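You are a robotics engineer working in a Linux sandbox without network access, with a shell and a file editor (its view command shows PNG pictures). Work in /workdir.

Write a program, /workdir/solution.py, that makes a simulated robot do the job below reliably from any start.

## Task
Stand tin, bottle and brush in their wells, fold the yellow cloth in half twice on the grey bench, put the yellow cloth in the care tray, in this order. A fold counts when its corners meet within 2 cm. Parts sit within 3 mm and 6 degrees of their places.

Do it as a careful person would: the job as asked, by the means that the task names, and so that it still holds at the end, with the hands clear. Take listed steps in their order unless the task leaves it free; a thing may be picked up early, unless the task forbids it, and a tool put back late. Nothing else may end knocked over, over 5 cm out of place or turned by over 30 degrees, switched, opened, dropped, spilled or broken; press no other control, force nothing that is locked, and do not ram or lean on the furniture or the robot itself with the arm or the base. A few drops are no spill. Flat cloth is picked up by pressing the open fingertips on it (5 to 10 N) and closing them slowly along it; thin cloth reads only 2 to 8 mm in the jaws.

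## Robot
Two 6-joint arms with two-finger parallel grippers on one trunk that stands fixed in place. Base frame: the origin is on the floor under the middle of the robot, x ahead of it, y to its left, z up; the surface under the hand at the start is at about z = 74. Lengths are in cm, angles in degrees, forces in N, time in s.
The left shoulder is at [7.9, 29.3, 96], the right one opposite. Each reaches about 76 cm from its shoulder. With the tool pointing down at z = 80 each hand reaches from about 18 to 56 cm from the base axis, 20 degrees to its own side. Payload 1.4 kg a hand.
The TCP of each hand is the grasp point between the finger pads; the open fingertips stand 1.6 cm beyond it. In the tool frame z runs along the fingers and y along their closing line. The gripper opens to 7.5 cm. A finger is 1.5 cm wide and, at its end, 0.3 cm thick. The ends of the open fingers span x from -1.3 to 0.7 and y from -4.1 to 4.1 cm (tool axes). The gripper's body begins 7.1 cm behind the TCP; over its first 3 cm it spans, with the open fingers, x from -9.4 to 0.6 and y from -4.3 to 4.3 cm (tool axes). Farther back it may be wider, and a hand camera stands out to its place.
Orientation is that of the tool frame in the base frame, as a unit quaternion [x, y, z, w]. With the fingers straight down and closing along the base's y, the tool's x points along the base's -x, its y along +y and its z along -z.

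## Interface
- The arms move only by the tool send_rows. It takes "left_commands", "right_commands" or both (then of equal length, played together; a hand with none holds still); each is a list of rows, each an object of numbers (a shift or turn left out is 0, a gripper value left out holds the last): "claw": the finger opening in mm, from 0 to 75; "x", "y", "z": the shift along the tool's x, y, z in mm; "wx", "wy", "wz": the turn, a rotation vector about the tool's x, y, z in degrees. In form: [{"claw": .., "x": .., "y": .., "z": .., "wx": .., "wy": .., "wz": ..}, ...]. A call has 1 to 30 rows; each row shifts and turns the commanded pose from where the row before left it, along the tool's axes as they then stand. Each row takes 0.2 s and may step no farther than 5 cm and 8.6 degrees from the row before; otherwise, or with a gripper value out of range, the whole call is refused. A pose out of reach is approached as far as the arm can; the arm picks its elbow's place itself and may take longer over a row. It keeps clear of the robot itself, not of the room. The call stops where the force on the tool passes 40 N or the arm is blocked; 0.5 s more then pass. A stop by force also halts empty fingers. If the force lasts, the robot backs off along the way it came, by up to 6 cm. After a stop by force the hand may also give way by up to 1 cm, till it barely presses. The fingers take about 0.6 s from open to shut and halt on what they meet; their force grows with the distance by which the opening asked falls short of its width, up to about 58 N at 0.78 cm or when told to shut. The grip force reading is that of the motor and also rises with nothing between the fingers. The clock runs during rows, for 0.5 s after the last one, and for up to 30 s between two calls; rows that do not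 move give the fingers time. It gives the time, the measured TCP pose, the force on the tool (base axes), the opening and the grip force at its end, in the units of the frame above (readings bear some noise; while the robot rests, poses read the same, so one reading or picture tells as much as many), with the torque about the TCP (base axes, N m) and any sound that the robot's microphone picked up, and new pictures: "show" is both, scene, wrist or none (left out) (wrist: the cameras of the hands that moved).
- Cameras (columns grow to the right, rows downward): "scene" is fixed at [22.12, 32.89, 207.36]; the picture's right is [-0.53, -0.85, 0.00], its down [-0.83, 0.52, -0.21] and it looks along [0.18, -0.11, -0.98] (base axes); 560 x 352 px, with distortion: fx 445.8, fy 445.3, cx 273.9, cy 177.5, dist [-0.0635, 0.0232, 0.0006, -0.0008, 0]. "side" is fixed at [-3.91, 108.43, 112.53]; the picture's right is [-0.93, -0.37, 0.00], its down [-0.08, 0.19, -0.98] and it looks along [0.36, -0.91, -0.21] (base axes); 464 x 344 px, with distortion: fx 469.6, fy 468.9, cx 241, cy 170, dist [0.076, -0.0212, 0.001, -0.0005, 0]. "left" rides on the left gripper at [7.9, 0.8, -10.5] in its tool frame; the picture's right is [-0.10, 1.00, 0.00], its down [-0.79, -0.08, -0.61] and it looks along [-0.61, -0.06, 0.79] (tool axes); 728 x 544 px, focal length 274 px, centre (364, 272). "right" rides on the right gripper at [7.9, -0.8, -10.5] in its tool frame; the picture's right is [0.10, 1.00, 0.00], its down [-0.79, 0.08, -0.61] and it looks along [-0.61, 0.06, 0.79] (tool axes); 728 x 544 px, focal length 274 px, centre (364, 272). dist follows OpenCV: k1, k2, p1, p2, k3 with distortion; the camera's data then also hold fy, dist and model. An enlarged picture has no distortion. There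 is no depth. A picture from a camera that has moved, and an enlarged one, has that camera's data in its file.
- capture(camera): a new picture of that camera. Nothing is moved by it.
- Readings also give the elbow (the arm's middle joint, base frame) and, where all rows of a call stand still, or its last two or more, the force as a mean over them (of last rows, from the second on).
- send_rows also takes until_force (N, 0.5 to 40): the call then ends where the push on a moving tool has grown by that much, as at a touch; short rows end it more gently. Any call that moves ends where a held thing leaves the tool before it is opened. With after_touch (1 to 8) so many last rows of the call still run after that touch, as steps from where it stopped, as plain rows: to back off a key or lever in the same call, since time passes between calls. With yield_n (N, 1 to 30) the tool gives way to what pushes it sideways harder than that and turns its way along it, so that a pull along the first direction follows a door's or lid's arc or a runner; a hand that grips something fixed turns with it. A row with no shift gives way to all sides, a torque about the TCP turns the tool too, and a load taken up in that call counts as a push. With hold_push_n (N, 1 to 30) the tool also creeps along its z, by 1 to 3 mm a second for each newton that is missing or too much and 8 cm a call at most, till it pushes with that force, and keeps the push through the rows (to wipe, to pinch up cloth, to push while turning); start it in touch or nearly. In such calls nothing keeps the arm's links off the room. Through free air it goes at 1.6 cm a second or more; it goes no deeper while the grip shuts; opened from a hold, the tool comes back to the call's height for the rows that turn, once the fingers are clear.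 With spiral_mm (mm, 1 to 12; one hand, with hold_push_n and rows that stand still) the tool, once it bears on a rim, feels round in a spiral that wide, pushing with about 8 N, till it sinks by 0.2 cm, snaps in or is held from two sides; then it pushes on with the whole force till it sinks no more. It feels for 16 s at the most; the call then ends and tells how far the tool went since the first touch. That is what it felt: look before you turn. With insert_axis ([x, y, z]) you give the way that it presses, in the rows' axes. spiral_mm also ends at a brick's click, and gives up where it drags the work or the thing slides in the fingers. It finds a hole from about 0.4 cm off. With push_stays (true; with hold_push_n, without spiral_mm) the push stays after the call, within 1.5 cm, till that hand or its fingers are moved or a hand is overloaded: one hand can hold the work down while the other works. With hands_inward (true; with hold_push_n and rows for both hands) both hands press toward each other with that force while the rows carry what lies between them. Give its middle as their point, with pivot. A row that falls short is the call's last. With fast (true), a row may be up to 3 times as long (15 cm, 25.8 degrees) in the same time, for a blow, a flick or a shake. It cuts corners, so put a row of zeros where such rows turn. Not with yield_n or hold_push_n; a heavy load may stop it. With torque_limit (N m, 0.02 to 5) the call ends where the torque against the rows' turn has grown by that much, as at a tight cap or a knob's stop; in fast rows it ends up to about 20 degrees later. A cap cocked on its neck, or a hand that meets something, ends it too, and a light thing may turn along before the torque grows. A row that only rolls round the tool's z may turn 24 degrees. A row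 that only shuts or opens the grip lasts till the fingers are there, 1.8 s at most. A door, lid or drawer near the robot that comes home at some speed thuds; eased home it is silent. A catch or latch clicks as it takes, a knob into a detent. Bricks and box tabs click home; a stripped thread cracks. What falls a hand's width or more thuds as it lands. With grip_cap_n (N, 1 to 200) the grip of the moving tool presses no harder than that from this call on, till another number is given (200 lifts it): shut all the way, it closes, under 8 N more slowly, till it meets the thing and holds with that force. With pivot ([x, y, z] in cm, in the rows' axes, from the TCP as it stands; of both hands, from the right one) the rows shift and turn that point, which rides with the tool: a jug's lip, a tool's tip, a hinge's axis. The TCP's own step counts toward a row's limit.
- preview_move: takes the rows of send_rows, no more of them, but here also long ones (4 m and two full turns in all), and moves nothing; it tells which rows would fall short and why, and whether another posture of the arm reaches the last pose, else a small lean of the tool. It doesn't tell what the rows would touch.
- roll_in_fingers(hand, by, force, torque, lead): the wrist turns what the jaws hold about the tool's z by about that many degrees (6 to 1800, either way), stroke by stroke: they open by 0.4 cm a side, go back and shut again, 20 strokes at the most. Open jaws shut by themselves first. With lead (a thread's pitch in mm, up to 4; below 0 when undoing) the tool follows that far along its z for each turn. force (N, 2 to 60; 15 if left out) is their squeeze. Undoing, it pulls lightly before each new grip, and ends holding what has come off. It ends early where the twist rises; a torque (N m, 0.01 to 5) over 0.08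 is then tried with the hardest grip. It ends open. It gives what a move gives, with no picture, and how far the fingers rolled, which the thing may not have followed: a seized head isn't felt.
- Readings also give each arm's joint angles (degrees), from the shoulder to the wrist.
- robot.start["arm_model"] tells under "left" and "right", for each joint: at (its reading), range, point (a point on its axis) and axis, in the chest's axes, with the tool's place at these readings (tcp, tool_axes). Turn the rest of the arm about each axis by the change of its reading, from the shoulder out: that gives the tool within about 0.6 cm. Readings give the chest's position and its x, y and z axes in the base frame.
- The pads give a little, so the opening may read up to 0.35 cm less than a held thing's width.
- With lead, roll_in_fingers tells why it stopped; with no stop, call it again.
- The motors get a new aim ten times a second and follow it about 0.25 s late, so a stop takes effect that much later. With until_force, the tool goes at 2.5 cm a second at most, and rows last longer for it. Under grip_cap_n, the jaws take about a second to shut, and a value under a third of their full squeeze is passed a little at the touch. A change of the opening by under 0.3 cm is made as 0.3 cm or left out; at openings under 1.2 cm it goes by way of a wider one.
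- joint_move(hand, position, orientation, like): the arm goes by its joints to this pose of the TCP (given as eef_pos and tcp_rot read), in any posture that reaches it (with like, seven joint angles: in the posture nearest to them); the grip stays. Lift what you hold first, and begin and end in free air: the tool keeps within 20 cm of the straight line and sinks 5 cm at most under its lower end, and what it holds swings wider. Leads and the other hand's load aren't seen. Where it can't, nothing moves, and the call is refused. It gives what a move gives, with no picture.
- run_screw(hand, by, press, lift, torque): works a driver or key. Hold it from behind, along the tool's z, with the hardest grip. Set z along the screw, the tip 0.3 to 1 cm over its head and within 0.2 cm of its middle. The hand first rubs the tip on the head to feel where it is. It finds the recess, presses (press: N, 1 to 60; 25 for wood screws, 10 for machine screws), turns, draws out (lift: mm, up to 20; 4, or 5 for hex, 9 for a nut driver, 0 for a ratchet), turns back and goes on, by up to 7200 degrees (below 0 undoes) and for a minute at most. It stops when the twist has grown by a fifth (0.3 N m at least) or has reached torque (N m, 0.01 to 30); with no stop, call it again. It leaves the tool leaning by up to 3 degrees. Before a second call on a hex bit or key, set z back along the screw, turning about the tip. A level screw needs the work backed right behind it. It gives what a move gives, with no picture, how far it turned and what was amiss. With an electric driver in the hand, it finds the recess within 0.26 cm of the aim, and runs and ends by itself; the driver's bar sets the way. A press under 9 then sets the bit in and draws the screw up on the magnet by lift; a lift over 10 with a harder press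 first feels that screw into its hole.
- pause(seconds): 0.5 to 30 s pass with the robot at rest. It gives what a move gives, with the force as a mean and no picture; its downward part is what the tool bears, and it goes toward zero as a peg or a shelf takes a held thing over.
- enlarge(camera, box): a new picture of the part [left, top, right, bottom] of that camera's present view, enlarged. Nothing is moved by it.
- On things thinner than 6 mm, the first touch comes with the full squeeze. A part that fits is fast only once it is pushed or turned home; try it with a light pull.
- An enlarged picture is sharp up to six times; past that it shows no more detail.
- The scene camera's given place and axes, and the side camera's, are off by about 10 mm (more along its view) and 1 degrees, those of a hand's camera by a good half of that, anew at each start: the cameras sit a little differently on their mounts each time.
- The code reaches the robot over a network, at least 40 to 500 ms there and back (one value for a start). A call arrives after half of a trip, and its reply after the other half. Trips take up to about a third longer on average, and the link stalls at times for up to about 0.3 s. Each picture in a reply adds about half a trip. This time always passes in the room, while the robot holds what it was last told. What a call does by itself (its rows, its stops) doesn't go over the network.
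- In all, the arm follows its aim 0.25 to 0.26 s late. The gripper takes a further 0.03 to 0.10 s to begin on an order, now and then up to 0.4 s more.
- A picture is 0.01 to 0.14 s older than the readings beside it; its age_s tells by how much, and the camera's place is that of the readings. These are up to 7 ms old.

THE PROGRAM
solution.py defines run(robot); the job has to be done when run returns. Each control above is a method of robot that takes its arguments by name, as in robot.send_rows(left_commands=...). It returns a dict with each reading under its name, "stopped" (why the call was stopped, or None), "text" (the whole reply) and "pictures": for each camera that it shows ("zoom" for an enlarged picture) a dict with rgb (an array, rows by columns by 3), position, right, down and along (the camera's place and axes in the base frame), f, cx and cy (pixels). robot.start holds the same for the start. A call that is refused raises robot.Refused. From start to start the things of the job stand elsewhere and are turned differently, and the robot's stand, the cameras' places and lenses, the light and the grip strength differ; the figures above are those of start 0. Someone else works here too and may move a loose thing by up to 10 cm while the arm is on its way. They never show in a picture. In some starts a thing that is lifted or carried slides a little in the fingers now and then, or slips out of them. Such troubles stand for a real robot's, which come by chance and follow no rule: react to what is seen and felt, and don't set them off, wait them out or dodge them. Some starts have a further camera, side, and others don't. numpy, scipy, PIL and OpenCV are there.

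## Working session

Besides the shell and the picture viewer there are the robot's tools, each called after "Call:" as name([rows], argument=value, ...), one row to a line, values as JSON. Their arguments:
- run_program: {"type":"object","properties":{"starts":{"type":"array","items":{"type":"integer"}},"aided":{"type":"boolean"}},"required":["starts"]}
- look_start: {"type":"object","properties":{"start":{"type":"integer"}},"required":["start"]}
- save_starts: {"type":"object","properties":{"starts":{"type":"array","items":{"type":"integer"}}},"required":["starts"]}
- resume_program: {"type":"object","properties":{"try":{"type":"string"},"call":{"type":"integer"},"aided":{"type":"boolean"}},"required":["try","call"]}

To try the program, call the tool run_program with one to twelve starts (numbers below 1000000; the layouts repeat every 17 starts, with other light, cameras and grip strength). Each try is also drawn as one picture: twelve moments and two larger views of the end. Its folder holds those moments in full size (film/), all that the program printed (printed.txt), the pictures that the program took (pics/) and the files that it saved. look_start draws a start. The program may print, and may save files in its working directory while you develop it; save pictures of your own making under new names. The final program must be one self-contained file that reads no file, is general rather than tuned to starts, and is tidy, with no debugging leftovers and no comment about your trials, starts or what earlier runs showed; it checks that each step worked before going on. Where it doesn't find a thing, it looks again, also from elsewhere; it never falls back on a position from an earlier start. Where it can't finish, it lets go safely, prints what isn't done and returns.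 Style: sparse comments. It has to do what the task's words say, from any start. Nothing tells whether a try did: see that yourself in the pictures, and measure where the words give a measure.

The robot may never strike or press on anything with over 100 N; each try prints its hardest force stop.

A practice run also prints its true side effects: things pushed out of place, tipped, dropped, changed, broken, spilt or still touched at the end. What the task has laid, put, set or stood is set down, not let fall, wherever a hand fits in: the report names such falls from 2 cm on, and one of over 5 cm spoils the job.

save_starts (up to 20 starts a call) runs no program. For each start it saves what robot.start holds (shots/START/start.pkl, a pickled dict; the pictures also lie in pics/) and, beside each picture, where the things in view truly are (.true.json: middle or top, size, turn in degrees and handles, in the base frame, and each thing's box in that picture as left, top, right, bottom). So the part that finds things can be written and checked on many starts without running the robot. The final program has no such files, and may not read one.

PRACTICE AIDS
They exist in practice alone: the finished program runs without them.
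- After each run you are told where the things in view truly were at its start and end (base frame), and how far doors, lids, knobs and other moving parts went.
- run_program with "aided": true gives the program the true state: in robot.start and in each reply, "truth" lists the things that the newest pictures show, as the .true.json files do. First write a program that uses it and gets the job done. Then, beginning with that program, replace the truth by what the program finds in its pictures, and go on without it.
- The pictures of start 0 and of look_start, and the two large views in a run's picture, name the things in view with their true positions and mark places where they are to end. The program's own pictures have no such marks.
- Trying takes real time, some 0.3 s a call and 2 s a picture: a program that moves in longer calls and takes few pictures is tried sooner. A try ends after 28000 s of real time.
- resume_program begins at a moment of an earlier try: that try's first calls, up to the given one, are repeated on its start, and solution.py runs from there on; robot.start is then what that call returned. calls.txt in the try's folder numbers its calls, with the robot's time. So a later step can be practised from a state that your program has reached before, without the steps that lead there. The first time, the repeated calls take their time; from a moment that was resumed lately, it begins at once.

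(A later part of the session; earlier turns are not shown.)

```bash
cd /workdir; cat src/d_arm.py src/e_rig.py
```

```text
# ---------------------------------------------------------------- the arms

FINGERTIP = np.array([0.1, 0.0, 1.6])
FINGER_BACK = np.array([[0.65, 0.31, 1.3], [0.64, 0.74, -1.1], [0.65, 2.355, -5.0]])
FINGER_FRONT = np.array([[-0.74, 0, 1.3], [-1.98, 0, -0.2], [-3.12, 0, -2.2], [-4.03, 0, -3.6]])
FINGER_END = np.array([[0.64, 0.1, 1.6], [0.64, 0.2, 1.6]])
MOUNT_DOUBT = np.array([0.5, 0.5, 0.5, 0.35, 0.35, 0.9])


def tip_pose(point, rotation):
    """The tool pose that puts the middle of the fingertips at this point."""
    return frame(rotation, np.asarray(point) - rotation @ FINGERTIP)


def tip_of(pose):
    return apply(pose, FINGERTIP)


def finger_edges(opening):
    model = []
    for side in (-1, 1):
        mirror = np.array([1, side, 1])
        for line, outward, count in ((FINGER_BACK, (0, 1, 0), 9), (FINGER_FRONT, (0, -1, 0), 4), (FINGER_END, UP, 4)):
            line = (line + [0, opening / 2, 0]) * mirror
            for start, end in zip(line, line[1:]):
                points = np.linspace(start, end, count + 2)[1:-1]
                model.append(edges(points, unit(end - start), outward * mirror, (0.15, 0.15, 0.15)))
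    return np.concatenate(model)


def hand_blocks(opening):
    """Convex pieces that cover the gripper, in the tool's frame."""
    blocks = [np.array([[x, y, z] for x in (-9.5, 0.9) for y in (-6.3, 6.3) for z in (-5.4, -14)])]
    tip = [[0.85, -0.15, 1.8], [0.85, 0.5, 1.8], [-0.8, -0.15, 1.8], [-0.8, 0.5, 1.8]]
    waist = [[0.85, -0.15, -1.1], [0.85, 0.95, -1.1], [-2.8, -0.15, -1.1], [-2.8, 0.95, -1.1]]
    root = [[0.85, -0.15, -6.0], [0.85, 3.0, -6.0], [-6.2, -0.15, -6.0], [-6.2, 3.0, -6.0]]
    for piece in (tip + waist, waist + root):
        blocks += [(np.array(piece) + [0, opening / 2, 0]) * [1, side, 1] for side in (-1, 1)]
    return blocks


class Arm:
    """One arm's geometry, and how its true pose differs from the pose that it reads."""

    # Joint offsets, the base's turn and shift, and the camera's turn and shift on its mount.
    USUAL = np.r_[np.zeros(6), 0.1, -0.7, 0.1, 0, 0, -0.2, np.zeros(6)]
    DOUBT = np.r_[0.5, 0.6, 0.6, 4.0, 2.0, 3.0, 0.25, 0.6, 1.5, 3.0, 3.0, 0.6]
    PLAY = np.array([0.15, 0.15, 0.15, 0.2, 0.2, 0.2])
    SAG = np.array([0, 0, 0, 0.07, 0.1, 0])
    # How far each joint stays behind its aim by friction.
    LAG = np.array([0.15, 1.1, 0.65, 0.55, 0.65, 0.5])

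    def __init__(self, name, start):
        self.name, self.side = name, 1.0 if name == "left" else -1.0
        self.foot = np.array(start["arm_model"][name]["point"][0]) + start["chest position"]
        self.shoulder_height = start["arm_model"][name]["point"][1][2] + start["chest position"][2]
        self.update(start)
        self.restart(self.read)
        self.mount = inverse(self.read) @ stated_pose(start["pictures"][name])
        self.errors = self.USUAL.copy()
        self.mount_guess, self.mount_weight = np.zeros(6), np.diag(1 / MOUNT_DOUBT)
        self.sightings = []

    def update(self, reply):
        self.read = frame(Rotation.from_quat(reply[self.name + "_tcp_rot"]).as_matrix(), reply[self.name + "_eef_pos"])
        self.opening = reply[self.name + "_grip_width"]
        self.force = np.array(reply[self.name + "_ft_force"])
        self.torque = np.array(reply[self.name + "_ft_torque"])

    def restart(self, read, sure=True):
        """Takes the robot's aim to be this pose. The goal is where the reading is meant to be."""
        self.aim, self.goal, self.lead, self.sure = read, read, np.zeros(6), sure

    def joints(self, pose):
        """The six joints' angles, axes and places for a tool pose as read."""
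        wrist, along = apply(pose, [-4.43, 0, -16.6]), pose[:3, 2]
        swing = bearing(wrist - self.foot)
        ahead, across = np.r_[heading(swing), 0], np.r_[heading(swing + 90), 0]
        nose = unit(np.cross(along, across))
        knuckle = wrist + 7.4 * np.cross(nose, across)
        shoulder = np.r_[self.foot[:2] + 2.0 * ahead[:2], self.shoulder_height]
        out, up = (knuckle - shoulder) @ ahead, knuckle[2] - shoulder[2]
        bend = np.arccos(np.clip((out ** 2 + up ** 2 - 26.4 ** 2 - 25.22 ** 2) / (2 * 26.4 * 25.22), -1, 1))
        lift = np.arctan2(out, up) - np.arctan2(25.22 * np.sin(bend), 26.4 + 25.22 * np.cos(bend))
        elbow = shoulder + 26.4 * (np.sin(lift) * ahead + np.cos(lift) * UP)
        pitch = np.arctan2(-nose[2], nose @ ahead) + np.pi - lift - bend
        roll = np.arctan2(-pose[:3, 0] @ np.cross(nose, along), -pose[:3, 0] @ nose)
        angles = np.degrees([np.radians(swing), lift, bend, pitch, np.arcsin(along @ across), roll])
        angles += [0, 0, 13.76, -13.76, 0, 0]
        return angles, [UP, across, across, across, nose, -along], [self.foot, shoulder, elbow, knuckle, wrist, wrist]

    def angles(self, pose):
        return self.joints(pose)[0]

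    def turned(self, pose, angles, sag=np.zeros(6)):
        """The pose after the joints have turned by these angles, and given way to the hand's weight."""
        _, axes, places = self.joints(pose)
        weight, total = apply(pose, [-4.2, 0, -12.5]), np.eye(4)
        for axis, place, angle, give in zip(axes, places, angles, sag):
            lever = weight - place
            total = total @ about(place, np.r_[axis * (angle + give * (lever[0] * axis[1] - lever[1] * axis[0])), 0, 0, 0])
        return total @ pose

    def as_true(self, read, errors):
        return about(self.foot, errors[6:12]) @ self.turned(read, errors[:6], self.SAG)

    @property
    def pose(self):
        return self.as_true(self.read, self.errors)

    @property
    def camera_on_tool(self):
        return self.mount @ about(np.zeros(3), self.errors[12:])

    def as_read(self, pose):
        read = pose
        for _ in range(3):
            read = read @ inverse(self.as_true(read, self.errors)) @ pose
        return frame(nearest_rotation(read[:3, :3]), read[:3, 3])

    def reaches(self, pose, margin=1.0):
        swing, lift, bend, pitch, yaw, roll = self.angles(self.as_read(pose))
        return (22 + 14 * margin < bend < 174 - 6 * margin and abs(pitch) < 87 - 5 * margin
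                and abs(roll) < 116 - 8 * margin and abs(yaw) < 60 and lift > -40 and abs(swing) < 100)

    def aim_for(self, pose):
        """The aim that brings the tool on to this true pose, each joint being led against its friction."""
        read = self.as_read(pose)
        self.lead = np.clip(self.lead + 4 * (self.angles(read) - self.angles(self.goal)), -self.LAG, self.LAG)
        self.goal = read
        return self.turned(read, self.lead)

    def corrected_aim(self):
        """The aim that takes out what each joint still misses of the goal."""
        miss = self.angles(self.goal) - self.angles(self.read)
        way = np.sign(miss)
        lead = way * np.clip(way * (self.lead + miss), 0.6 * self.LAG, self.LAG + 1.0)
        self.lead = np.where(np.abs(miss) > 0.1, lead, self.lead)
        return self.turned(self.goal, self.lead)

    def miss(self):
        """How far the tool is from its goal, in cm and in degrees."""
        change = change_of(self.read[:3, 3], self.goal @ inverse(self.read))
        return norm(change[3:]), norm(change[:3])

    def row_to(self, aim):
        step = inverse(self.aim) @ aim
        share = min(1.0, 4.9 / max(norm(step[:3, 3]), 1e-9), 8.5 / max(norm(turn_vector(step[:3, :3])), 1e-9))
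        step = between(np.eye(4), step, share)
        self.aim = self.aim @ step
        values = np.r_[10 * step[:3, 3], turn_vector(step[:3, :3])]
        return dict(zip(("x", "y", "z", "wx", "wy", "wz"), values.round(4).tolist()))

    def arc_to(self, pose):
        """The path to a pose along which all joints turn evenly."""
        angles = self.angles(self.as_read(pose)) - self.angles(self.goal)
        return [self.as_true(self.turned(self.goal, share * angles), self.errors) for share in (0.2, 0.4, 0.6, 0.8)] + [pose]

    def toward(self, place):
        return bearing(np.asarray(place)[:2] - self.foot[:2])

    def fit_fingers(self, view, opening):
        """Finds the camera's place on its mount from the outline of the fingers."""
        view.pose = np.eye(4)
        model, pivot = finger_edges(opening), self.mount[:3, 3]
        fits = []
        for x, y, z in np.mgrid[-0.5:0.6:0.5, -0.5:0.6:0.5, -1.4:1.5:1.4].reshape(3, -1).T:
            guess = inverse(self.mount @ frame(place=[x, y, z]))
            fits.append(Fit(view, guess, lambda eye: model, [0.6] * 3 + [1.0] * 3, (14, 9, 6, 4, 3, 3), pivot))
        best = max(fits, key=lambda fit: fit.hits)
        if best.share < 0.6:
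            return False
        self.mount_guess = change_of(np.zeros(3), inverse(self.mount) @ inverse(best.pose))
        self.mount_weight = np.diag(1 / np.array([0.2, 0.3, 0.3, 0.06, 0.06, 0.08]))
        self.calibrate()
        return True

    def add_sighting(self, read, camera, fit, guess, pivot):
        """Notes where a fit of the tray puts the camera at this reading."""
        _, axes, places = self.joints(read)
        to_tray = inverse(guess)
        play = np.array([change_of(pivot, to_tray @ about(place, np.r_[axis * angle, 0, 0, 0]) @ guess)
                         for axis, place, angle in zip(axes, places, self.PLAY)])
        spread = np.linalg.inv(fit.information + 1e-3 * np.eye(6)) + play.T @ play + 0.03 ** 2 * np.eye(6)
        self.sightings.append((read, camera, guess, pivot, np.linalg.cholesky(np.linalg.inv(spread)).T))
        self.calibrate()

    def calibrate(self):
        def misses(errors):
            on_tool = self.mount @ about(np.zeros(3), errors[12:])
            out = [(errors - self.USUAL)[:12] / self.DOUBT, self.mount_weight @ (errors[12:] - self.mount_guess)]
            for read, camera, tray, pivot, weight in self.sightings[:6] + self.sightings[6:][-6:]:
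                expected = self.as_true(read, errors) @ on_tool
                out.append(weight @ change_of(pivot, inverse(tray) @ expected @ inverse(camera) @ tray))
            return np.concatenate(out)

        self.errors = least_squares(misses, self.errors, loss="soft_l1", f_scale=2.5, max_nfev=4).x


def stated_pose(picture):
    axes = np.array([picture["right"], picture["down"], picture["along"]], float).T
    return frame(nearest_rotation(axes), picture["position"])


# ---------------------------------------------------------------- moving and looking

class Rig:
    """The robot, moved along paths of true poses."""

    def __init__(self, robot):
        self.robot = robot
        self.arms = self.left, self.right = Arm("left", robot.start), Arm("right", robot.start)
        self.tray = self.overhead = None

    def note(self, reply):
        for arm in self.arms:
            arm.update(reply)

    def play(self, aims, openings=None, **options):
        """Sends the arms through their aims and openings, row by row. Returns why it stopped, or None."""
        for first in range(0, len(next(iter(aims.values()))), 30):
            commands = {}
            for arm, poses in aims.items():
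                rows = [arm.row_to(pose) for pose in poses[first:first + 30]]
                for row, opening in zip(rows, (openings or {}).get(arm, [])[first:]):
                    row["claw"] = round(10 * float(opening), 2)
                commands[arm.name + "_commands"] = rows
            reply = self.robot.send_rows(**commands, **options)
            self.note(reply)
            if reply["stopped"]:
                for arm in aims:
                    arm.restart(arm.read)
                return reply["stopped"]
        return None

    def move(self, paths, step=3.0, rest=3, opening=None, **options):
        """Moves the arms in step along straight lines through their lists of poses."""
        aims = {arm: [] for arm in paths}
        last = {arm: arm.as_true(arm.goal, arm.errors) for arm in paths}
        for poses in zip(*paths.values()):
            changes = [inverse(last[arm]) @ pose for arm, pose in zip(paths, poses)]
            count = max(max(norm(c[:3, 3]) / step, norm(turn_vector(c[:3, :3])) / 6.5) for c in changes)
            for arm, pose in zip(paths, poses):
                shares = np.linspace(0, 1, int(count) + 2)[1:]
                aims[arm] += [arm.aim_for(between(last[arm], pose, share)) for share in shares]
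                last[arm] = pose
        aims = {arm: poses + poses[-1:] * rest for arm, poses in aims.items()}
        return self.play(aims, None if opening is None else {arm: [opening] for arm in paths}, **options)

    def settle(self, arms, near=0.15, level=0.35, tries=4):
        """Brings the tools to their goals, to so many cm and degrees."""
        for _ in range(tries):
            off = [arm for arm in arms if (np.array(arm.miss()) > (near, level)).any()]
            if not off or self.play({arm: [arm.corrected_aim()] * 3 for arm in off}):
                break

    def grip(self, arms, openings, **options):
        """Sets the fingers to these openings, one after the other."""
        return self.play({arm: [arm.aim] * len(openings) for arm in arms}, {arm: openings for arm in arms}, **options)

    def jump(self, arm, pose):
        """Goes through free air by the joints, which also makes the robot's aim known."""
        read = arm.as_read(pose)
        swing, lift, bend, pitch, yaw, roll = arm.angles(read)
        like = [-arm.side * swing, lift, 0.0, bend, pitch, 90 + arm.side * yaw, arm.side * roll]
        try:
            self.note(self.robot.joint_move(hand=arm.name, position=read[:3, 3].tolist(), like=[float(a) for a in like],
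                                            orientation=Rotation.from_matrix(read[:3, :3]).as_quat().tolist()))
        except self.robot.Refused:
            self.move({arm: arm.arc_to(pose)}, step=4.0)
            return
        arm.restart(read)
        self.play({arm: [read] * 2})

    def look(self, arm):
        view = View(self.robot.capture(camera=arm.name)["pictures"][arm.name], arm.pose @ arm.camera_on_tool)
        for block in hand_blocks(arm.opening):
            view.hide(block, arm.pose)
        return view

    def overview(self, middle, half):
        """An enlarged view, from the scene camera, of the bench around a place."""
        picture, pose = self.overhead
        whole = View(picture, pose)
        around = whole.pixels(middle + half * np.c_[heading(np.arange(0, 360, 30)).T, np.zeros(12)])
        box = np.r_[np.clip(around.min(0), 0, whole.size - 20), np.clip(around.max(0), 20, whole.size)]
        return View(self.robot.enlarge(camera="scene", box=[int(v) for v in box])["pictures"]["zoom"], pose)

    def sight_tray(self, arm, view):
        """Calibrates the arm on the tray in this view, and corrects the view's pose."""
        eye = apply(inverse(self.tray), view.pose[:3, 3])
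        doubt = np.array([4.0, 4.0, 4.0, 2.5, 2.5, 1.2]) / (1 + len(arm.sightings[:5]))
        guess = self.tray if len(arm.sightings) > 4 else align_tray(view, self.tray, eye, doubt)
        fit = Fit(view, guess, tray_edges, [2, 2, 2, 1, 1, 1], (12, 8, 5, 3, 3), eye)
        if fit.hits < 120 or fit.share < 0.45:
            return False
        view.pose = self.tray @ inverse(fit.pose) @ view.pose
        arm.add_sighting(arm.read, view.pose, fit, self.tray, eye)
        return True


def within_reach(arm, place, yaw, lean, roll=0.0):
    """The pose nearest to this one that the arm reaches, by leaning more or else staying short."""
    inward = unit(np.r_[arm.foot[:2] - place[:2], 0])
    for short in np.arange(0, 40, 2.0):
        for extra in np.arange(0, max(36 - lean, 1), 5.0):
            pose = frame(pointing(yaw, lean + extra) @ turn([roll, 0, 0]), place + short * inward)
            if arm.reaches(pose):
                return pose
    raise Unfinished("no pose within the %s arm's reach" % arm.name)


def carried(arm, rotation, point):
    """The pose with the fingertips at this point that leans least from this rotation to be in reach."""
    axis = np.r_[heading(arm.toward(point) + 90), 0]
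    for margin in (1.0, 0.2):
        for lean in sorted(np.arange(-20, 51, 2.5), key=lambda lean: abs(lean - 0.1)):
            pose = tip_pose(point, turn(-lean * axis) @ rotation)
            if arm.reaches(pose, margin):
                return pose
    raise Unfinished("a place is out of the %s arm's reach" % arm.name)


def park(rig, arm):
    swing = 70 if arm is rig.left else -35
    pose = frame(pointing(swing, 10), np.r_[arm.foot[:2] + 23 * heading(swing), BENCH + 22])
    if norm(arm.pose[:3, 3] - pose[:3, 3]) > 4:
        rig.jump(arm, pose)


def locate_tray(rig):
    for attempt in range(3):
        picture = rig.robot.capture(camera="scene")["pictures"]["scene"]
        matrix = np.array([[picture["f"], 0, picture["cx"]], [0, picture.get("fy", picture["f"]), picture["cy"]], [0, 0, 1]])
        square = np.array([matrix[0], [0, picture["f"], picture["cy"]], matrix[2]])
        straight = cv2.undistort(np.asarray(picture["rgb"]), matrix, np.array(picture.get("dist", np.zeros(5))), None, square)
        view = View(dict(picture, rgb=straight), stated_pose(picture))
        fit = Fit(view, search_tray(view), tray_edges, [1, 1, 3, 1, 1, 1], (5, 4, 3, 2, 2))
        if fit.share > 0.3:
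            rig.tray = flat(*fit.pose[:2, 3], bearing(fit.pose[:3, 0]))
            rig.overhead = picture, rig.tray @ inverse(fit.pose) @ view.pose
            return
        for arm in rig.arms:
            park(rig, arm)
    raise Unfinished("the tray was not found")


def find_tray_again(rig):
    for arm in rig.arms:
        park(rig, arm)
    view = rig.overview(rig.tray[:3, 3], 35)
    fit = Fit(view, search_tray(view), tray_edges, [0.3, 0.3, 3, 1, 1, 0.2], (9, 6, 4, 3, 3))
    if fit.share < 0.3:
        raise Unfinished("the tray was not found")
    rig.tray = flat(*fit.pose[:2, 3], bearing(fit.pose[:3, 0]))


def tray_in(rig, view):
    """The tray's pose as a hand's camera sees it from close by, or None."""
    eye = apply(inverse(rig.tray), view.pose[:3, 3])

    def best_from(guess):
        starts = [guess @ flat(*step * axis, 0, 0) for axis in np.eye(2) for step in (-1.2, -0.6, 0.6, 1.2)] + [guess]
        return max((Fit(view, start, tray_edges, [0.7, 0.7, 1, 0.5, 0.5, 0.3], (12, 8, 5, 3, 3), eye) for start in starts),
                   key=lambda fit: fit.hits)

    fit = best_from(rig.tray)
    if fit.share < 0.75:
        guess = align_tray(view, rig.tray, np.zeros(3), np.array([0.2, 0.2, 4, 2, 2, 0.1]))
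        fit = max(fit, best_from(guess), key=lambda fit: fit.hits)
    if fit.hits < 40 or fit.share < 0.55:
        return None
    if norm((fit.pose - rig.tray)[:2, 3]) > 0.9:
        rig.tray = flat(*fit.pose[:2, 3], bearing(fit.pose[:3, 0]))
    return fit.pose


# Poses for calibration: the tool's place from the tray's middle, its yaw, lean and roll.
SURVEY = {
    "right": [(-8, -5, 20, 10, 25, 0), (-5, -12, 15, 65, 15, 8), (4, -6, 15, 5, 25, -8), (-6, 4, 15, -35, 20, 0),
              (-12, -8, 14, 15, 35, 0), (0, -6, 14, -10, 0, 0), (-4, -6, 17, 40, 30, -6), (-8, -2, 15, -15, 20, 8)],
    "left": [(-6, 8, 20, -55, 30, 0), (-12, 10, 14, -30, 35, 8), (2, 12, 14, -100, 25, -8), (-14, -2, 15, 0, 25, 0),
             (-2, 22, 12, -85, 30, 0), (-12, 16, 11, -10, 5, 0), (-6, 10, 16, -70, 30, 6), (-10, 6, 14, -20, 25, -6)],
}


def survey(rig, arm):
    """Calibrates an arm from pictures of the tray and of its own fingers."""
    brightest = None
    for x, y, height, yaw, lean, roll in SURVEY[arm.name]:
        rig.jump(arm, within_reach(arm, rig.tray[:3, 3] + [x, y, height], yaw, lean, roll))
        view = rig.look(arm)
        rig.sight_tray(arm, view)
        brightest = view.rgb if brightest is None else np.maximum(brightest, view.rgb)
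        if len(arm.sightings) == 6:
            break
    if len(arm.sightings) < 4:
        raise Unfinished("the %s arm could not be calibrated" % arm.name)
    view.rgb, view.hidden = brightest, np.zeros_like(view.hidden)
    arm.fit_fingers(view, arm.opening)
```

```bash
cd /workdir; cat dev/dbg.py dev/c1.py dev/y1.py dev/build.sh dev/sum.sh dev/pick.py
```

```text
# ---- development aids
import pickle as _pk, time as _time
np.set_printoptions(precision=2, suppress=True, linewidth=220)
_T0 = _time.time()
def LOG(*a):
    with open('dbg.txt', 'a') as f: print(*a, file=f)
class Spy:
    def __init__(s, robot):
        s.r = robot; s.start = robot.start; s.Refused = robot.Refused; s.n = 0; s.truth = {t['name']: t for t in robot.start.get('truth', [])}; s.clock = 0
    def __getattr__(s, name):
        def call(**kw):
            t = _time.time(); r = getattr(s.r, name)(**kw); s.n += 1; s.last = r
            for x in r.get('truth', []): s.truth[x['name']] = x
            s.clock = r.get('clock', s.clock)
            hs = [h for h in ('left', 'right') if h + '_commands' in kw or kw.get('hand') == h]
            LOG('  #%d %s t=%.1f real=%.1f' % (s.n, name, s.clock, _time.time() - t), {k: (len(v) if k.endswith('commands') else v) for k, v in kw.items() if k not in ('position', 'orientation', 'like')},
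                *['%s p=%s F=%s T=%s w=%.2f g=%.0f' % (h[0], r[h + '_eef_pos'], r[h + '_ft_force'], r[h + '_ft_torque'], r[h + '_grip_width'], r[h + '_gripper_force']) for h in hs], r.get('stopped') or '')
            return r
        return call
_add = Arm.add_sighting
def _add2(self, read, camera, fit, guess, pivot):
    e = self.as_true(read, self.errors) @ self.camera_on_tool
    tcp = self.as_true(read, self.errors)[:3, 3]
    LOG('sighting', self.name, len(self.sightings), 'hits', fit.hits, 'share %.2f' % fit.share, 'predicted miss', change_of(tcp, camera @ inverse(e)))
    _add(self, read, camera, fit, guess, pivot)
Arm.add_sighting = _add2
def TW(rig):
    if not hasattr(rig, 'TW'):
        O = np.array(rig.robot.truth['care tray']['top']) + [0, -7.2, -0.6]
        rig.TW = rig.tray @ inverse(flat(O[0], O[1]))
    return rig.TW
def true_corners(rig):
    return apply(TW(rig), rig.robot.truth['yellow cloth']['own_corners'])
def zoom(rig, cam, P, half):
    P = apply(inverse(TW(rig)), P)
    if cam not in rig.robot.start['pictures']: return
    p = rig.robot.start['pictures'][cam]; q = np.array([p['right'], p['down'], p['along']]) @ (np.array(P) - p['position'])
    u = q[:2] / q[2] * p['f'] + [p['cx'], p['cy']]; H, W = p['rgb'].shape[:2]; a = half * p['f'] / q[2]; c = a * H / W
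    u = np.clip(u, [a, c], [W - a, H - c])
    return rig.robot.enlarge(camera=cam, box=[int(u[0] - a), int(u[1] - c), int(u[0] + a), int(u[1] + c)])
def tips(arm):
    return apply(arm.pose, [[0.1, s * (arm.opening / 2 + 0.15), 1.6] for s in (-1, 1)])
def setup(robot, arms='rl'):
    robot = Spy(robot); rig = Rig(robot)
    locate_tray(rig)
    if robot.truth: TW(rig)
    park(rig, rig.left)
    for arm in (rig.right, rig.left):
        if arm.name[0] in arms: survey(rig, arm)
        if arm is rig.right: park(rig, arm)
    return rig
def guarded(f):
    def run(robot):
        import traceback
        try: f(robot)
        except Unfinished as why: LOG('UNFINISHED', why)
        except Exception: LOG('UNFINISHED crash', traceback.format_exc())
    return run
KEYS = [(28.5, 45.5), (37, 31), (38.0, 37.8), (37, 33), (37.5, 35.1), (38, 27), (34, 36), (37, 25), (33, 30), (34.3, 29.8), (38, 41), (40, 28), (24.7, 28.8), (33, 44), (32, 34), (34, 38), (42, 27)]
def layout(robot):
    c = np.array([t for t in robot.start['truth'] if t['name'] == 'yellow cloth'][0]['own_corners'][0][:2])
    return int(np.argmin(np.linalg.norm(np.array(KEYS) - c, axis=1)))
RIG = []
def r1(a): return np.round(np.asarray(a, float), 1).ravel().tolist()
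def TC(shot=None):
    rig = RIG[0]; C = true_corners(rig)
    if shot: zoom(rig, shot if shot in rig.robot.start['pictures'] else 'scene', C.mean(0) * [1, 1, 0] + [0, 0, max(C[:, 2].mean(), 77)], 18); C = true_corners(rig)
    if not hasattr(rig, 'o'): rig.o = np.argsort([(bearing(c - C.mean(0)) - 90) % 360 for c in C])
    return C[rig.o]
def rel(C, ref, way): return r1(np.array([(C - ref) @ way, (C - ref) @ np.cross(UP, way), C[..., 2] - BENCH]).T)
def wrapf(name, after=None, before=None):
    f = globals()[name]
    def g(*a, **k):
        b = before(*a) if before else None
        r = f(*a, **k)
        if after: LOG(name.upper(), after(r, b, *a))
        return r
    globals()[name] = g
def mx(C): return 'max %.1f' % max(norm(a - b) for a in C for b in C)
def _cc(r, b, view, guess, *a):
    if r is None: return 'None'
    C = TC(); d = np.linalg.norm((C - r)[:, :2], axis=1); return [(int(i), r1((r - C[i])[:2]), r1(C[i, 2] - BENCH)) for i in np.argsort(d)[:2] if d[i] < 3]
wrapf('cloth_corner', _cc)
wrapf('find_near_edge', lambda r, b, rig: r1(r - (rig.tray[0, 3] - 24.5)))
wrapf('find_cloth', lambda r, b, rig: (r1((r.corners - TC())[:2, :2]), r1([r.length, r.width])))
wrapf('take_corners', lambda r, b, rig, c: (r is not None, rig.left.opening, rig.right.opening, [rel(C, tip_of(a.pose), AHEAD) for a, C in zip(rig.arms, TC('side'))]))
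def g1(C): return r1(C[0] - C[3]), r1(C[1] - C[2])
wrapf('lay_in_two', lambda r, b, rig, *a: (r is not None, g1(TC('side'))))
def _drag(r, b, rig, strip, point, way, distance):
    C0, n0 = b; C = TC('side'); went = (tip_of(rig.left.pose) - point) @ way
    return 'F %s L %s' % (DRAG_FORCE, DRAG_LEAN), 'want %.1f seen %.1f went %.1f' % (distance, (r - strip.middle) @ way, went), 'got', r1((C - C0).mean(0)[:2]), 'way %.0f' % bearing(way), 'aside %.1f' % ((point - strip.middle) @ strip.far), 'dir %.0f' % bearing(C[1] + C[2] - C[0] - C[3]), rig.robot.n - n0
def _predrag(rig, *a):
    global DRAG_LEAN, DRAG_FORCE
    if DRAGS: rig.nd = getattr(rig, 'nd', rig.k) + 1; DRAG_FORCE, DRAG_LEAN = DRAGS[rig.nd % len(DRAGS)]
    return TC(), rig.robot.n
DRAGS = []
wrapf('drag', _drag, _predrag)
wrapf('bring_to_edge', lambda r, b, rig, *a: ('true over', r1((TC()[[0, 3]] - [0, rig.tray[1, 3] + 73.5, BENCH])[:, 1:]), 'seen %.1f' % (r[0].corners[0, 1] - crossing(r[1], (r[0].corners[0], LEFT))[1]), 'dir %.0f' % bearing(r[0].right), r1([r[0].length, r[0].width]), g1(TC())))
wrapf('take_end', lambda r, b, rig, s, e: ('lean', r, 'w', rig.left.opening, 'tool', r1(apply(inverse(rig.left.pose), TC('side')[[0, 3]]) - FINGERTIP)))
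def _down(rig, point, way, *a):
    C = TC('side'); F = on_bench(C[1:3].mean(0)); LOG('DOWN2', 'held', rel(C[[0, 3]], F, way), 'free', rel(C[1:3], F, way), 'tip', rel(tip_of(rig.left.pose), F, way), 'dir %.0f' % bearing(way))
wrapf('let_end_go', None, _down)
def stack(way, shot='side'):
    C = TC(shot); return 'TL,TR,BL', rel(C[[0, 1, 3]], on_bench(C[2]), way), mx(C)
wrapf('lay_in_four', lambda r, b, rig, *a: stack(r[1]))
wrapf('take_crease', lambda r, b, rig, s: (r is not None, rig.right.opening, r1([s.length, s.width]), stack(s.right)))
wrapf('lay_in_tray', lambda r, b, rig, *a: (park(rig, rig.right), stack(-LEFT, 'scene'), 'at', r1(apply(inverse(rig.tray), TC().mean(0))))[1:])
def begin(robot):
    k = layout(robot); rig = setup(robot); rig.k = k; RIG.append(rig); TC(); return rig, k
DRAGS = []
@guarded
def run(robot):
    global END_INSET, LIFT, SLANT
    rig, k = begin(robot)
    END_INSET = (4.5, 6.5)[k % 2]; LIFT = (17, 8)[k // 2 % 2]; SLANT = (40, 35, 30)[k % 3]
    LOG('V', k, END_INSET, LIFT, SLANT)
    do_cloth(rig)
#!/bin/bash
# usage: build.sh [extra dev file]
cd /workdir; cat src/*.py > solution.py
for f in "$@"; do cat $f >> solution.py; done
#!/bin/bash
# sum.sh run pattern [starts]
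r=$1; p=$2; shift; shift
ss="$@"; [ -z "$ss" ] && ss=$(ls -d runs/${r}_start* | sed 's/.*start//' | sort -n)
for s in $ss; do echo "== $s"; grep -E "$p" runs/${r}_start$s/dbg.txt | sed -e "s/  */ /g; s/'//g" | cut -c1-170; done
import sys,glob,subprocess,re,cv2,numpy as np
# usage: pick.py run starts camera indexes cols width [crop l,t,r,b]
run,starts,cam,idx,cols,w=sys.argv[1:7]; crop=[int(v) for v in sys.argv[7].split(',')] if len(sys.argv)>7 else None
ims=[]
for s in starts.split(','):
    f=sorted(glob.glob(f'runs/{run}_start{s}/pics/*_{cam}.png'))
    for i in idx.split(','):
        try: g=f[int(i)]
        except IndexError: g=f[-1]
        im=cv2.imread(g)
        if crop: im=im[crop[1]:crop[3],crop[0]:crop[2]]
        W=int(w); H=int(W*im.shape[0]/im.shape[1]) if not ims else ims[0].shape[0]
        im=cv2.resize(im,(W,H),interpolation=cv2.INTER_AREA if W<im.shape[1] else cv2.INTER_CUBIC)
        cv2.putText(im,s+':'+g.split('/')[-1][:-4],(3,14),0,0.5,(255,0,255),1); ims.append(im)
c=int(cols); ims+=[ims[0]*0]*(-len(ims)%c)
cv2.imwrite('t.png',np.vstack([np.hstack(ims[i:i+c]) for i in range(0,len(ims),c)]))
```

```bash
cd /workdir; dev/sum.sh 034 '^[A-Z]' | grep -v CLOTH_CORNER
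```

```text
== 1
V 1 6.5 17 35
FIND_NEAR_EDGE [-0.4]
FIND_CLOTH ([1.4, -0.1, 0.3, 0.3], [29.6, 29.6])
TAKE_CORNERS (True, 0.27, 0.26, [[-0.6, 2.4, 3.8], [-0.8, -2.0, 3.5]])
LAY_IN_TWO (True, ([-0.2, -0.5, 0.2], [0.7, 0.4, 0.5]))
DRAG (F 5 L 0, want 24.8 seen 6.6 went 11.6, got, [-0.0, 4.6], way 81, aside 0.7, dir -96, 20)
DRAG (F 5 L 0, want 20.9 seen 21.4 went 21.1, got, [0.7, 6.7], way 81, aside 2.7, dir -110, 20)
DRAG (F 5 L 0, want 16.4 seen 15.6 went 27.7, got, [2.9, 10.9], way 80, aside 3.2, dir -132, 32)
UNFINISHED the cloth was not seen lying as it should
== 3
V 3 6.5 8 40
FIND_NEAR_EDGE [-1.1]
FIND_CLOTH ([1.9, -0.3, 0.6, 0.6], [29.2, 29.3])
FIND_CLOTH ([2.0, -0.4, 0.6, 0.5], [29.3, 29.2])
TAKE_CORNERS (True, 0.22, 0.22, [[-0.2, 2.3, 3.6], [-0.6, -2.5, 2.3]])
LAY_IN_TWO (True, ([-0.5, -0.5, 0.3], [1.0, 0.2, 0.6]))
DRAG (F 5 L 0, want 21.5 seen 7.6 went 12.6, got, [0.6, 4.7], way 80, aside 1.8, dir -100, 19)
DRAG (F 5 L 0, want 17.7 seen 7.2 went 12.6, got, [0.4, 4.5], way 85, aside 3.1, dir -108, 20)
DRAG (F 5 L 0, want 14.7 seen 14.7 went 15.7, got, [1.6, 7.1], way 81, aside 3.2, dir -115, 23)
UNFINISHED the cloth was not seen lying as it should
== 4
V 4 4.5 17 35
FIND_NEAR_EDGE [-2.0]
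FIND_CLOTH ([1.2, 0.4, 0.0, 0.6], [29.9, 29.8])
FIND_CLOTH ([1.2, 0.4, -0.0, 0.5], [29.8, 29.8])
TAKE_CORNERS (True, 0.28, 0.26, [[-0.1, 2.4, 3.8], [-0.9, -2.1, 3.0]])
LAY_IN_TWO (True, ([-0.4, -0.6, 0.1], [0.9, 0.3, 0.7]))
DRAG (F 5 L 0, want 21.5 seen 7.1 went 12.7, got, [0.6, 4.2], way 79, aside 0.8, dir -98, 17)
DRAG (F 5 L 0, want 18.0 seen 11.1 went 17.9, got, [0.4, 5.9], way 86, aside 3.1, dir -112, 18)
DRAG (F 5 L 0, want 13.5 seen 13.9 went 14.7, got, [1.2, 6.3], way 82, aside 3.2, dir -121, 23)
UNFINISHED the cloth was not seen lying as it should
== 6
V 6 4.5 8 40
FIND_NEAR_EDGE [-0.9]
FIND_CLOTH ([1.5, 0.1, 0.2, 0.4], [29.5, 29.5])
FIND_CLOTH ([1.4, -0.1, 0.1, 0.3], [29.5, 29.4])
TAKE_CORNERS (True, 0.2, 0.2, [[-0.3, 2.5, 3.9], [-1.1, -2.2, 2.4]])
LAY_IN_TWO (True, ([-0.5, -0.5, 0.5], [0.9, 0.5, 0.5]))
DRAG (F 5 L 0, want 26.4 seen 7.6 went 12.3, got, [0.7, 5.0], way 80, aside 1.1, dir -98, 19)
DRAG (F 5 L 0, want 22.1 seen 11.9 went 17.1, got, [0.7, 7.4], way 87, aside 3.1, dir -111, 19)
DRAG (F 5 L 0, want 16.2 seen 15.0 went 26.9, got, [3.5, 10.6], way 90, aside 3.4, dir -129, 31)
UNFINISHED the cloth was not seen lying as it should
== 8
V 8 4.5 17 30
FIND_NEAR_EDGE [-0.8]
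FIND_CLOTH ([1.8, 0.1, 0.5, 0.4], [29.7, 29.4])
TAKE_CORNERS (True, 0.24, 0.27, [[-0.7, 1.9, 3.8], [-0.2, -2.0, 3.7]])
LAY_IN_TWO (True, ([-0.3, -0.5, 0.2], [0.8, 0.2, 0.5]))
DRAG (F 5 L 0, want 26.5 seen 3.2 went 12.8, got, [1.1, 9.3], way 83, aside -0.2, dir -91, 18)
DRAG (F 5 L 0, want 17.2 seen 3.0 went 12.1, got, [-1.7, 9.8], way 97, aside 0.5, dir -91, 18)
DRAG (F 5 L 0, want 7.4 seen 7.8 went 8.4, got, [0.4, 3.5], way 79, aside 0.4, dir -94, 14)
DRAG (F 5 L 0, want 4.1 seen 4.4 went 4.7, got, [0.2, 3.2], way 85, aside 1.7, dir -95, 17)
DRAG (F 5 L 0, want 1.0 seen 1.2 went 1.1, got, [0.1, 0.8], way 90, aside 1.7, dir -94, 16)
BRING_TO_EDGE (true over, [3.8, 0.3, 3.8, -1.4], seen 2.3, dir -94, [29.4, 14.4], ([-0.4, -0.0, 1.7], [0.8, 0.1, 0.5]))
TAKE_END (lean, 5, w, 0.26, tool, [5.2, 2.3, -1.5, 4.1, 1.3, -2.4])
DOWN2 held [-2.9, -1.7, 0.1, -2.8, -1.0, 1.8] free [2.5, 1.6, 0.1, -2.5, -1.6, 0.1] tip [-0.2, 2.7, 1.2] dir -77
LAY_IN_FOUR (TL,TR,BL, [0.0, -1.6, 0.1, 5.0, 3.1, 0.1, -0.2, -0.1, 0.3], max 6.9)
UNFINISHED the cloth was not seen lying as it should
== 9
V 9 6.5 17 40
FIND_NEAR_EDGE [-2.4]
FIND_CLOTH ([1.0, 0.0, 0.4, 0.6], [29.7, 29.6])
FIND_CLOTH ([1.0, 0.8, 0.3, 0.9], [29.8, 29.6])
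TAKE_CORNERS (True, 0.21, 0.23, [[-0.4, 2.0, 4.5], [-0.3, -2.0, 3.8]])
UNFINISHED a place is out of the left arms reach
== 13
V 13 6.5 17 35
FIND_NEAR_EDGE [-1.4]
FIND_CLOTH ([0.9, -0.6, 0.5, 0.0], [29.7, 29.5])
FIND_CLOTH ([1.0, -0.0, -0.5, 0.6], [29.6, 28.1])
UNFINISHED the cloth is out of the left arms reach
== 14
V 14 4.5 8 30
FIND_NEAR_EDGE [-0.5]
FIND_CLOTH ([1.5, 0.1, 0.2, 0.5], [29.6, 29.6])
TAKE_CORNERS (True, 0.22, 0.22, [[-0.3, 2.2, 4.0], [-0.6, -2.3, 3.8]])
LAY_IN_TWO (True, ([-0.6, -0.6, 0.2], [1.0, -0.0, 0.5]))
DRAG (F 5 L 0, want 22.9 seen 7.8 went 12.9, got, [0.4, 5.2], way 78, aside 0.9, dir -96, 16)
DRAG (F 5 L 0, want 18.0 seen 3.5 went 12.8, got, [0.2, 5.8], way 83, aside 2.9, dir -106, 18)
DRAG (F 5 L 0, want 13.6 seen 7.7 went 12.3, got, [0.8, 5.2], way 81, aside 3.1, dir -116, 16)
DRAG (F 5 L 0, want 9.9 seen 8.6 went 20.4, got, [1.2, 7.0], way 82, aside 3.4, dir -124, 27)
UNFINISHED the cloth was not seen lying as it should
```

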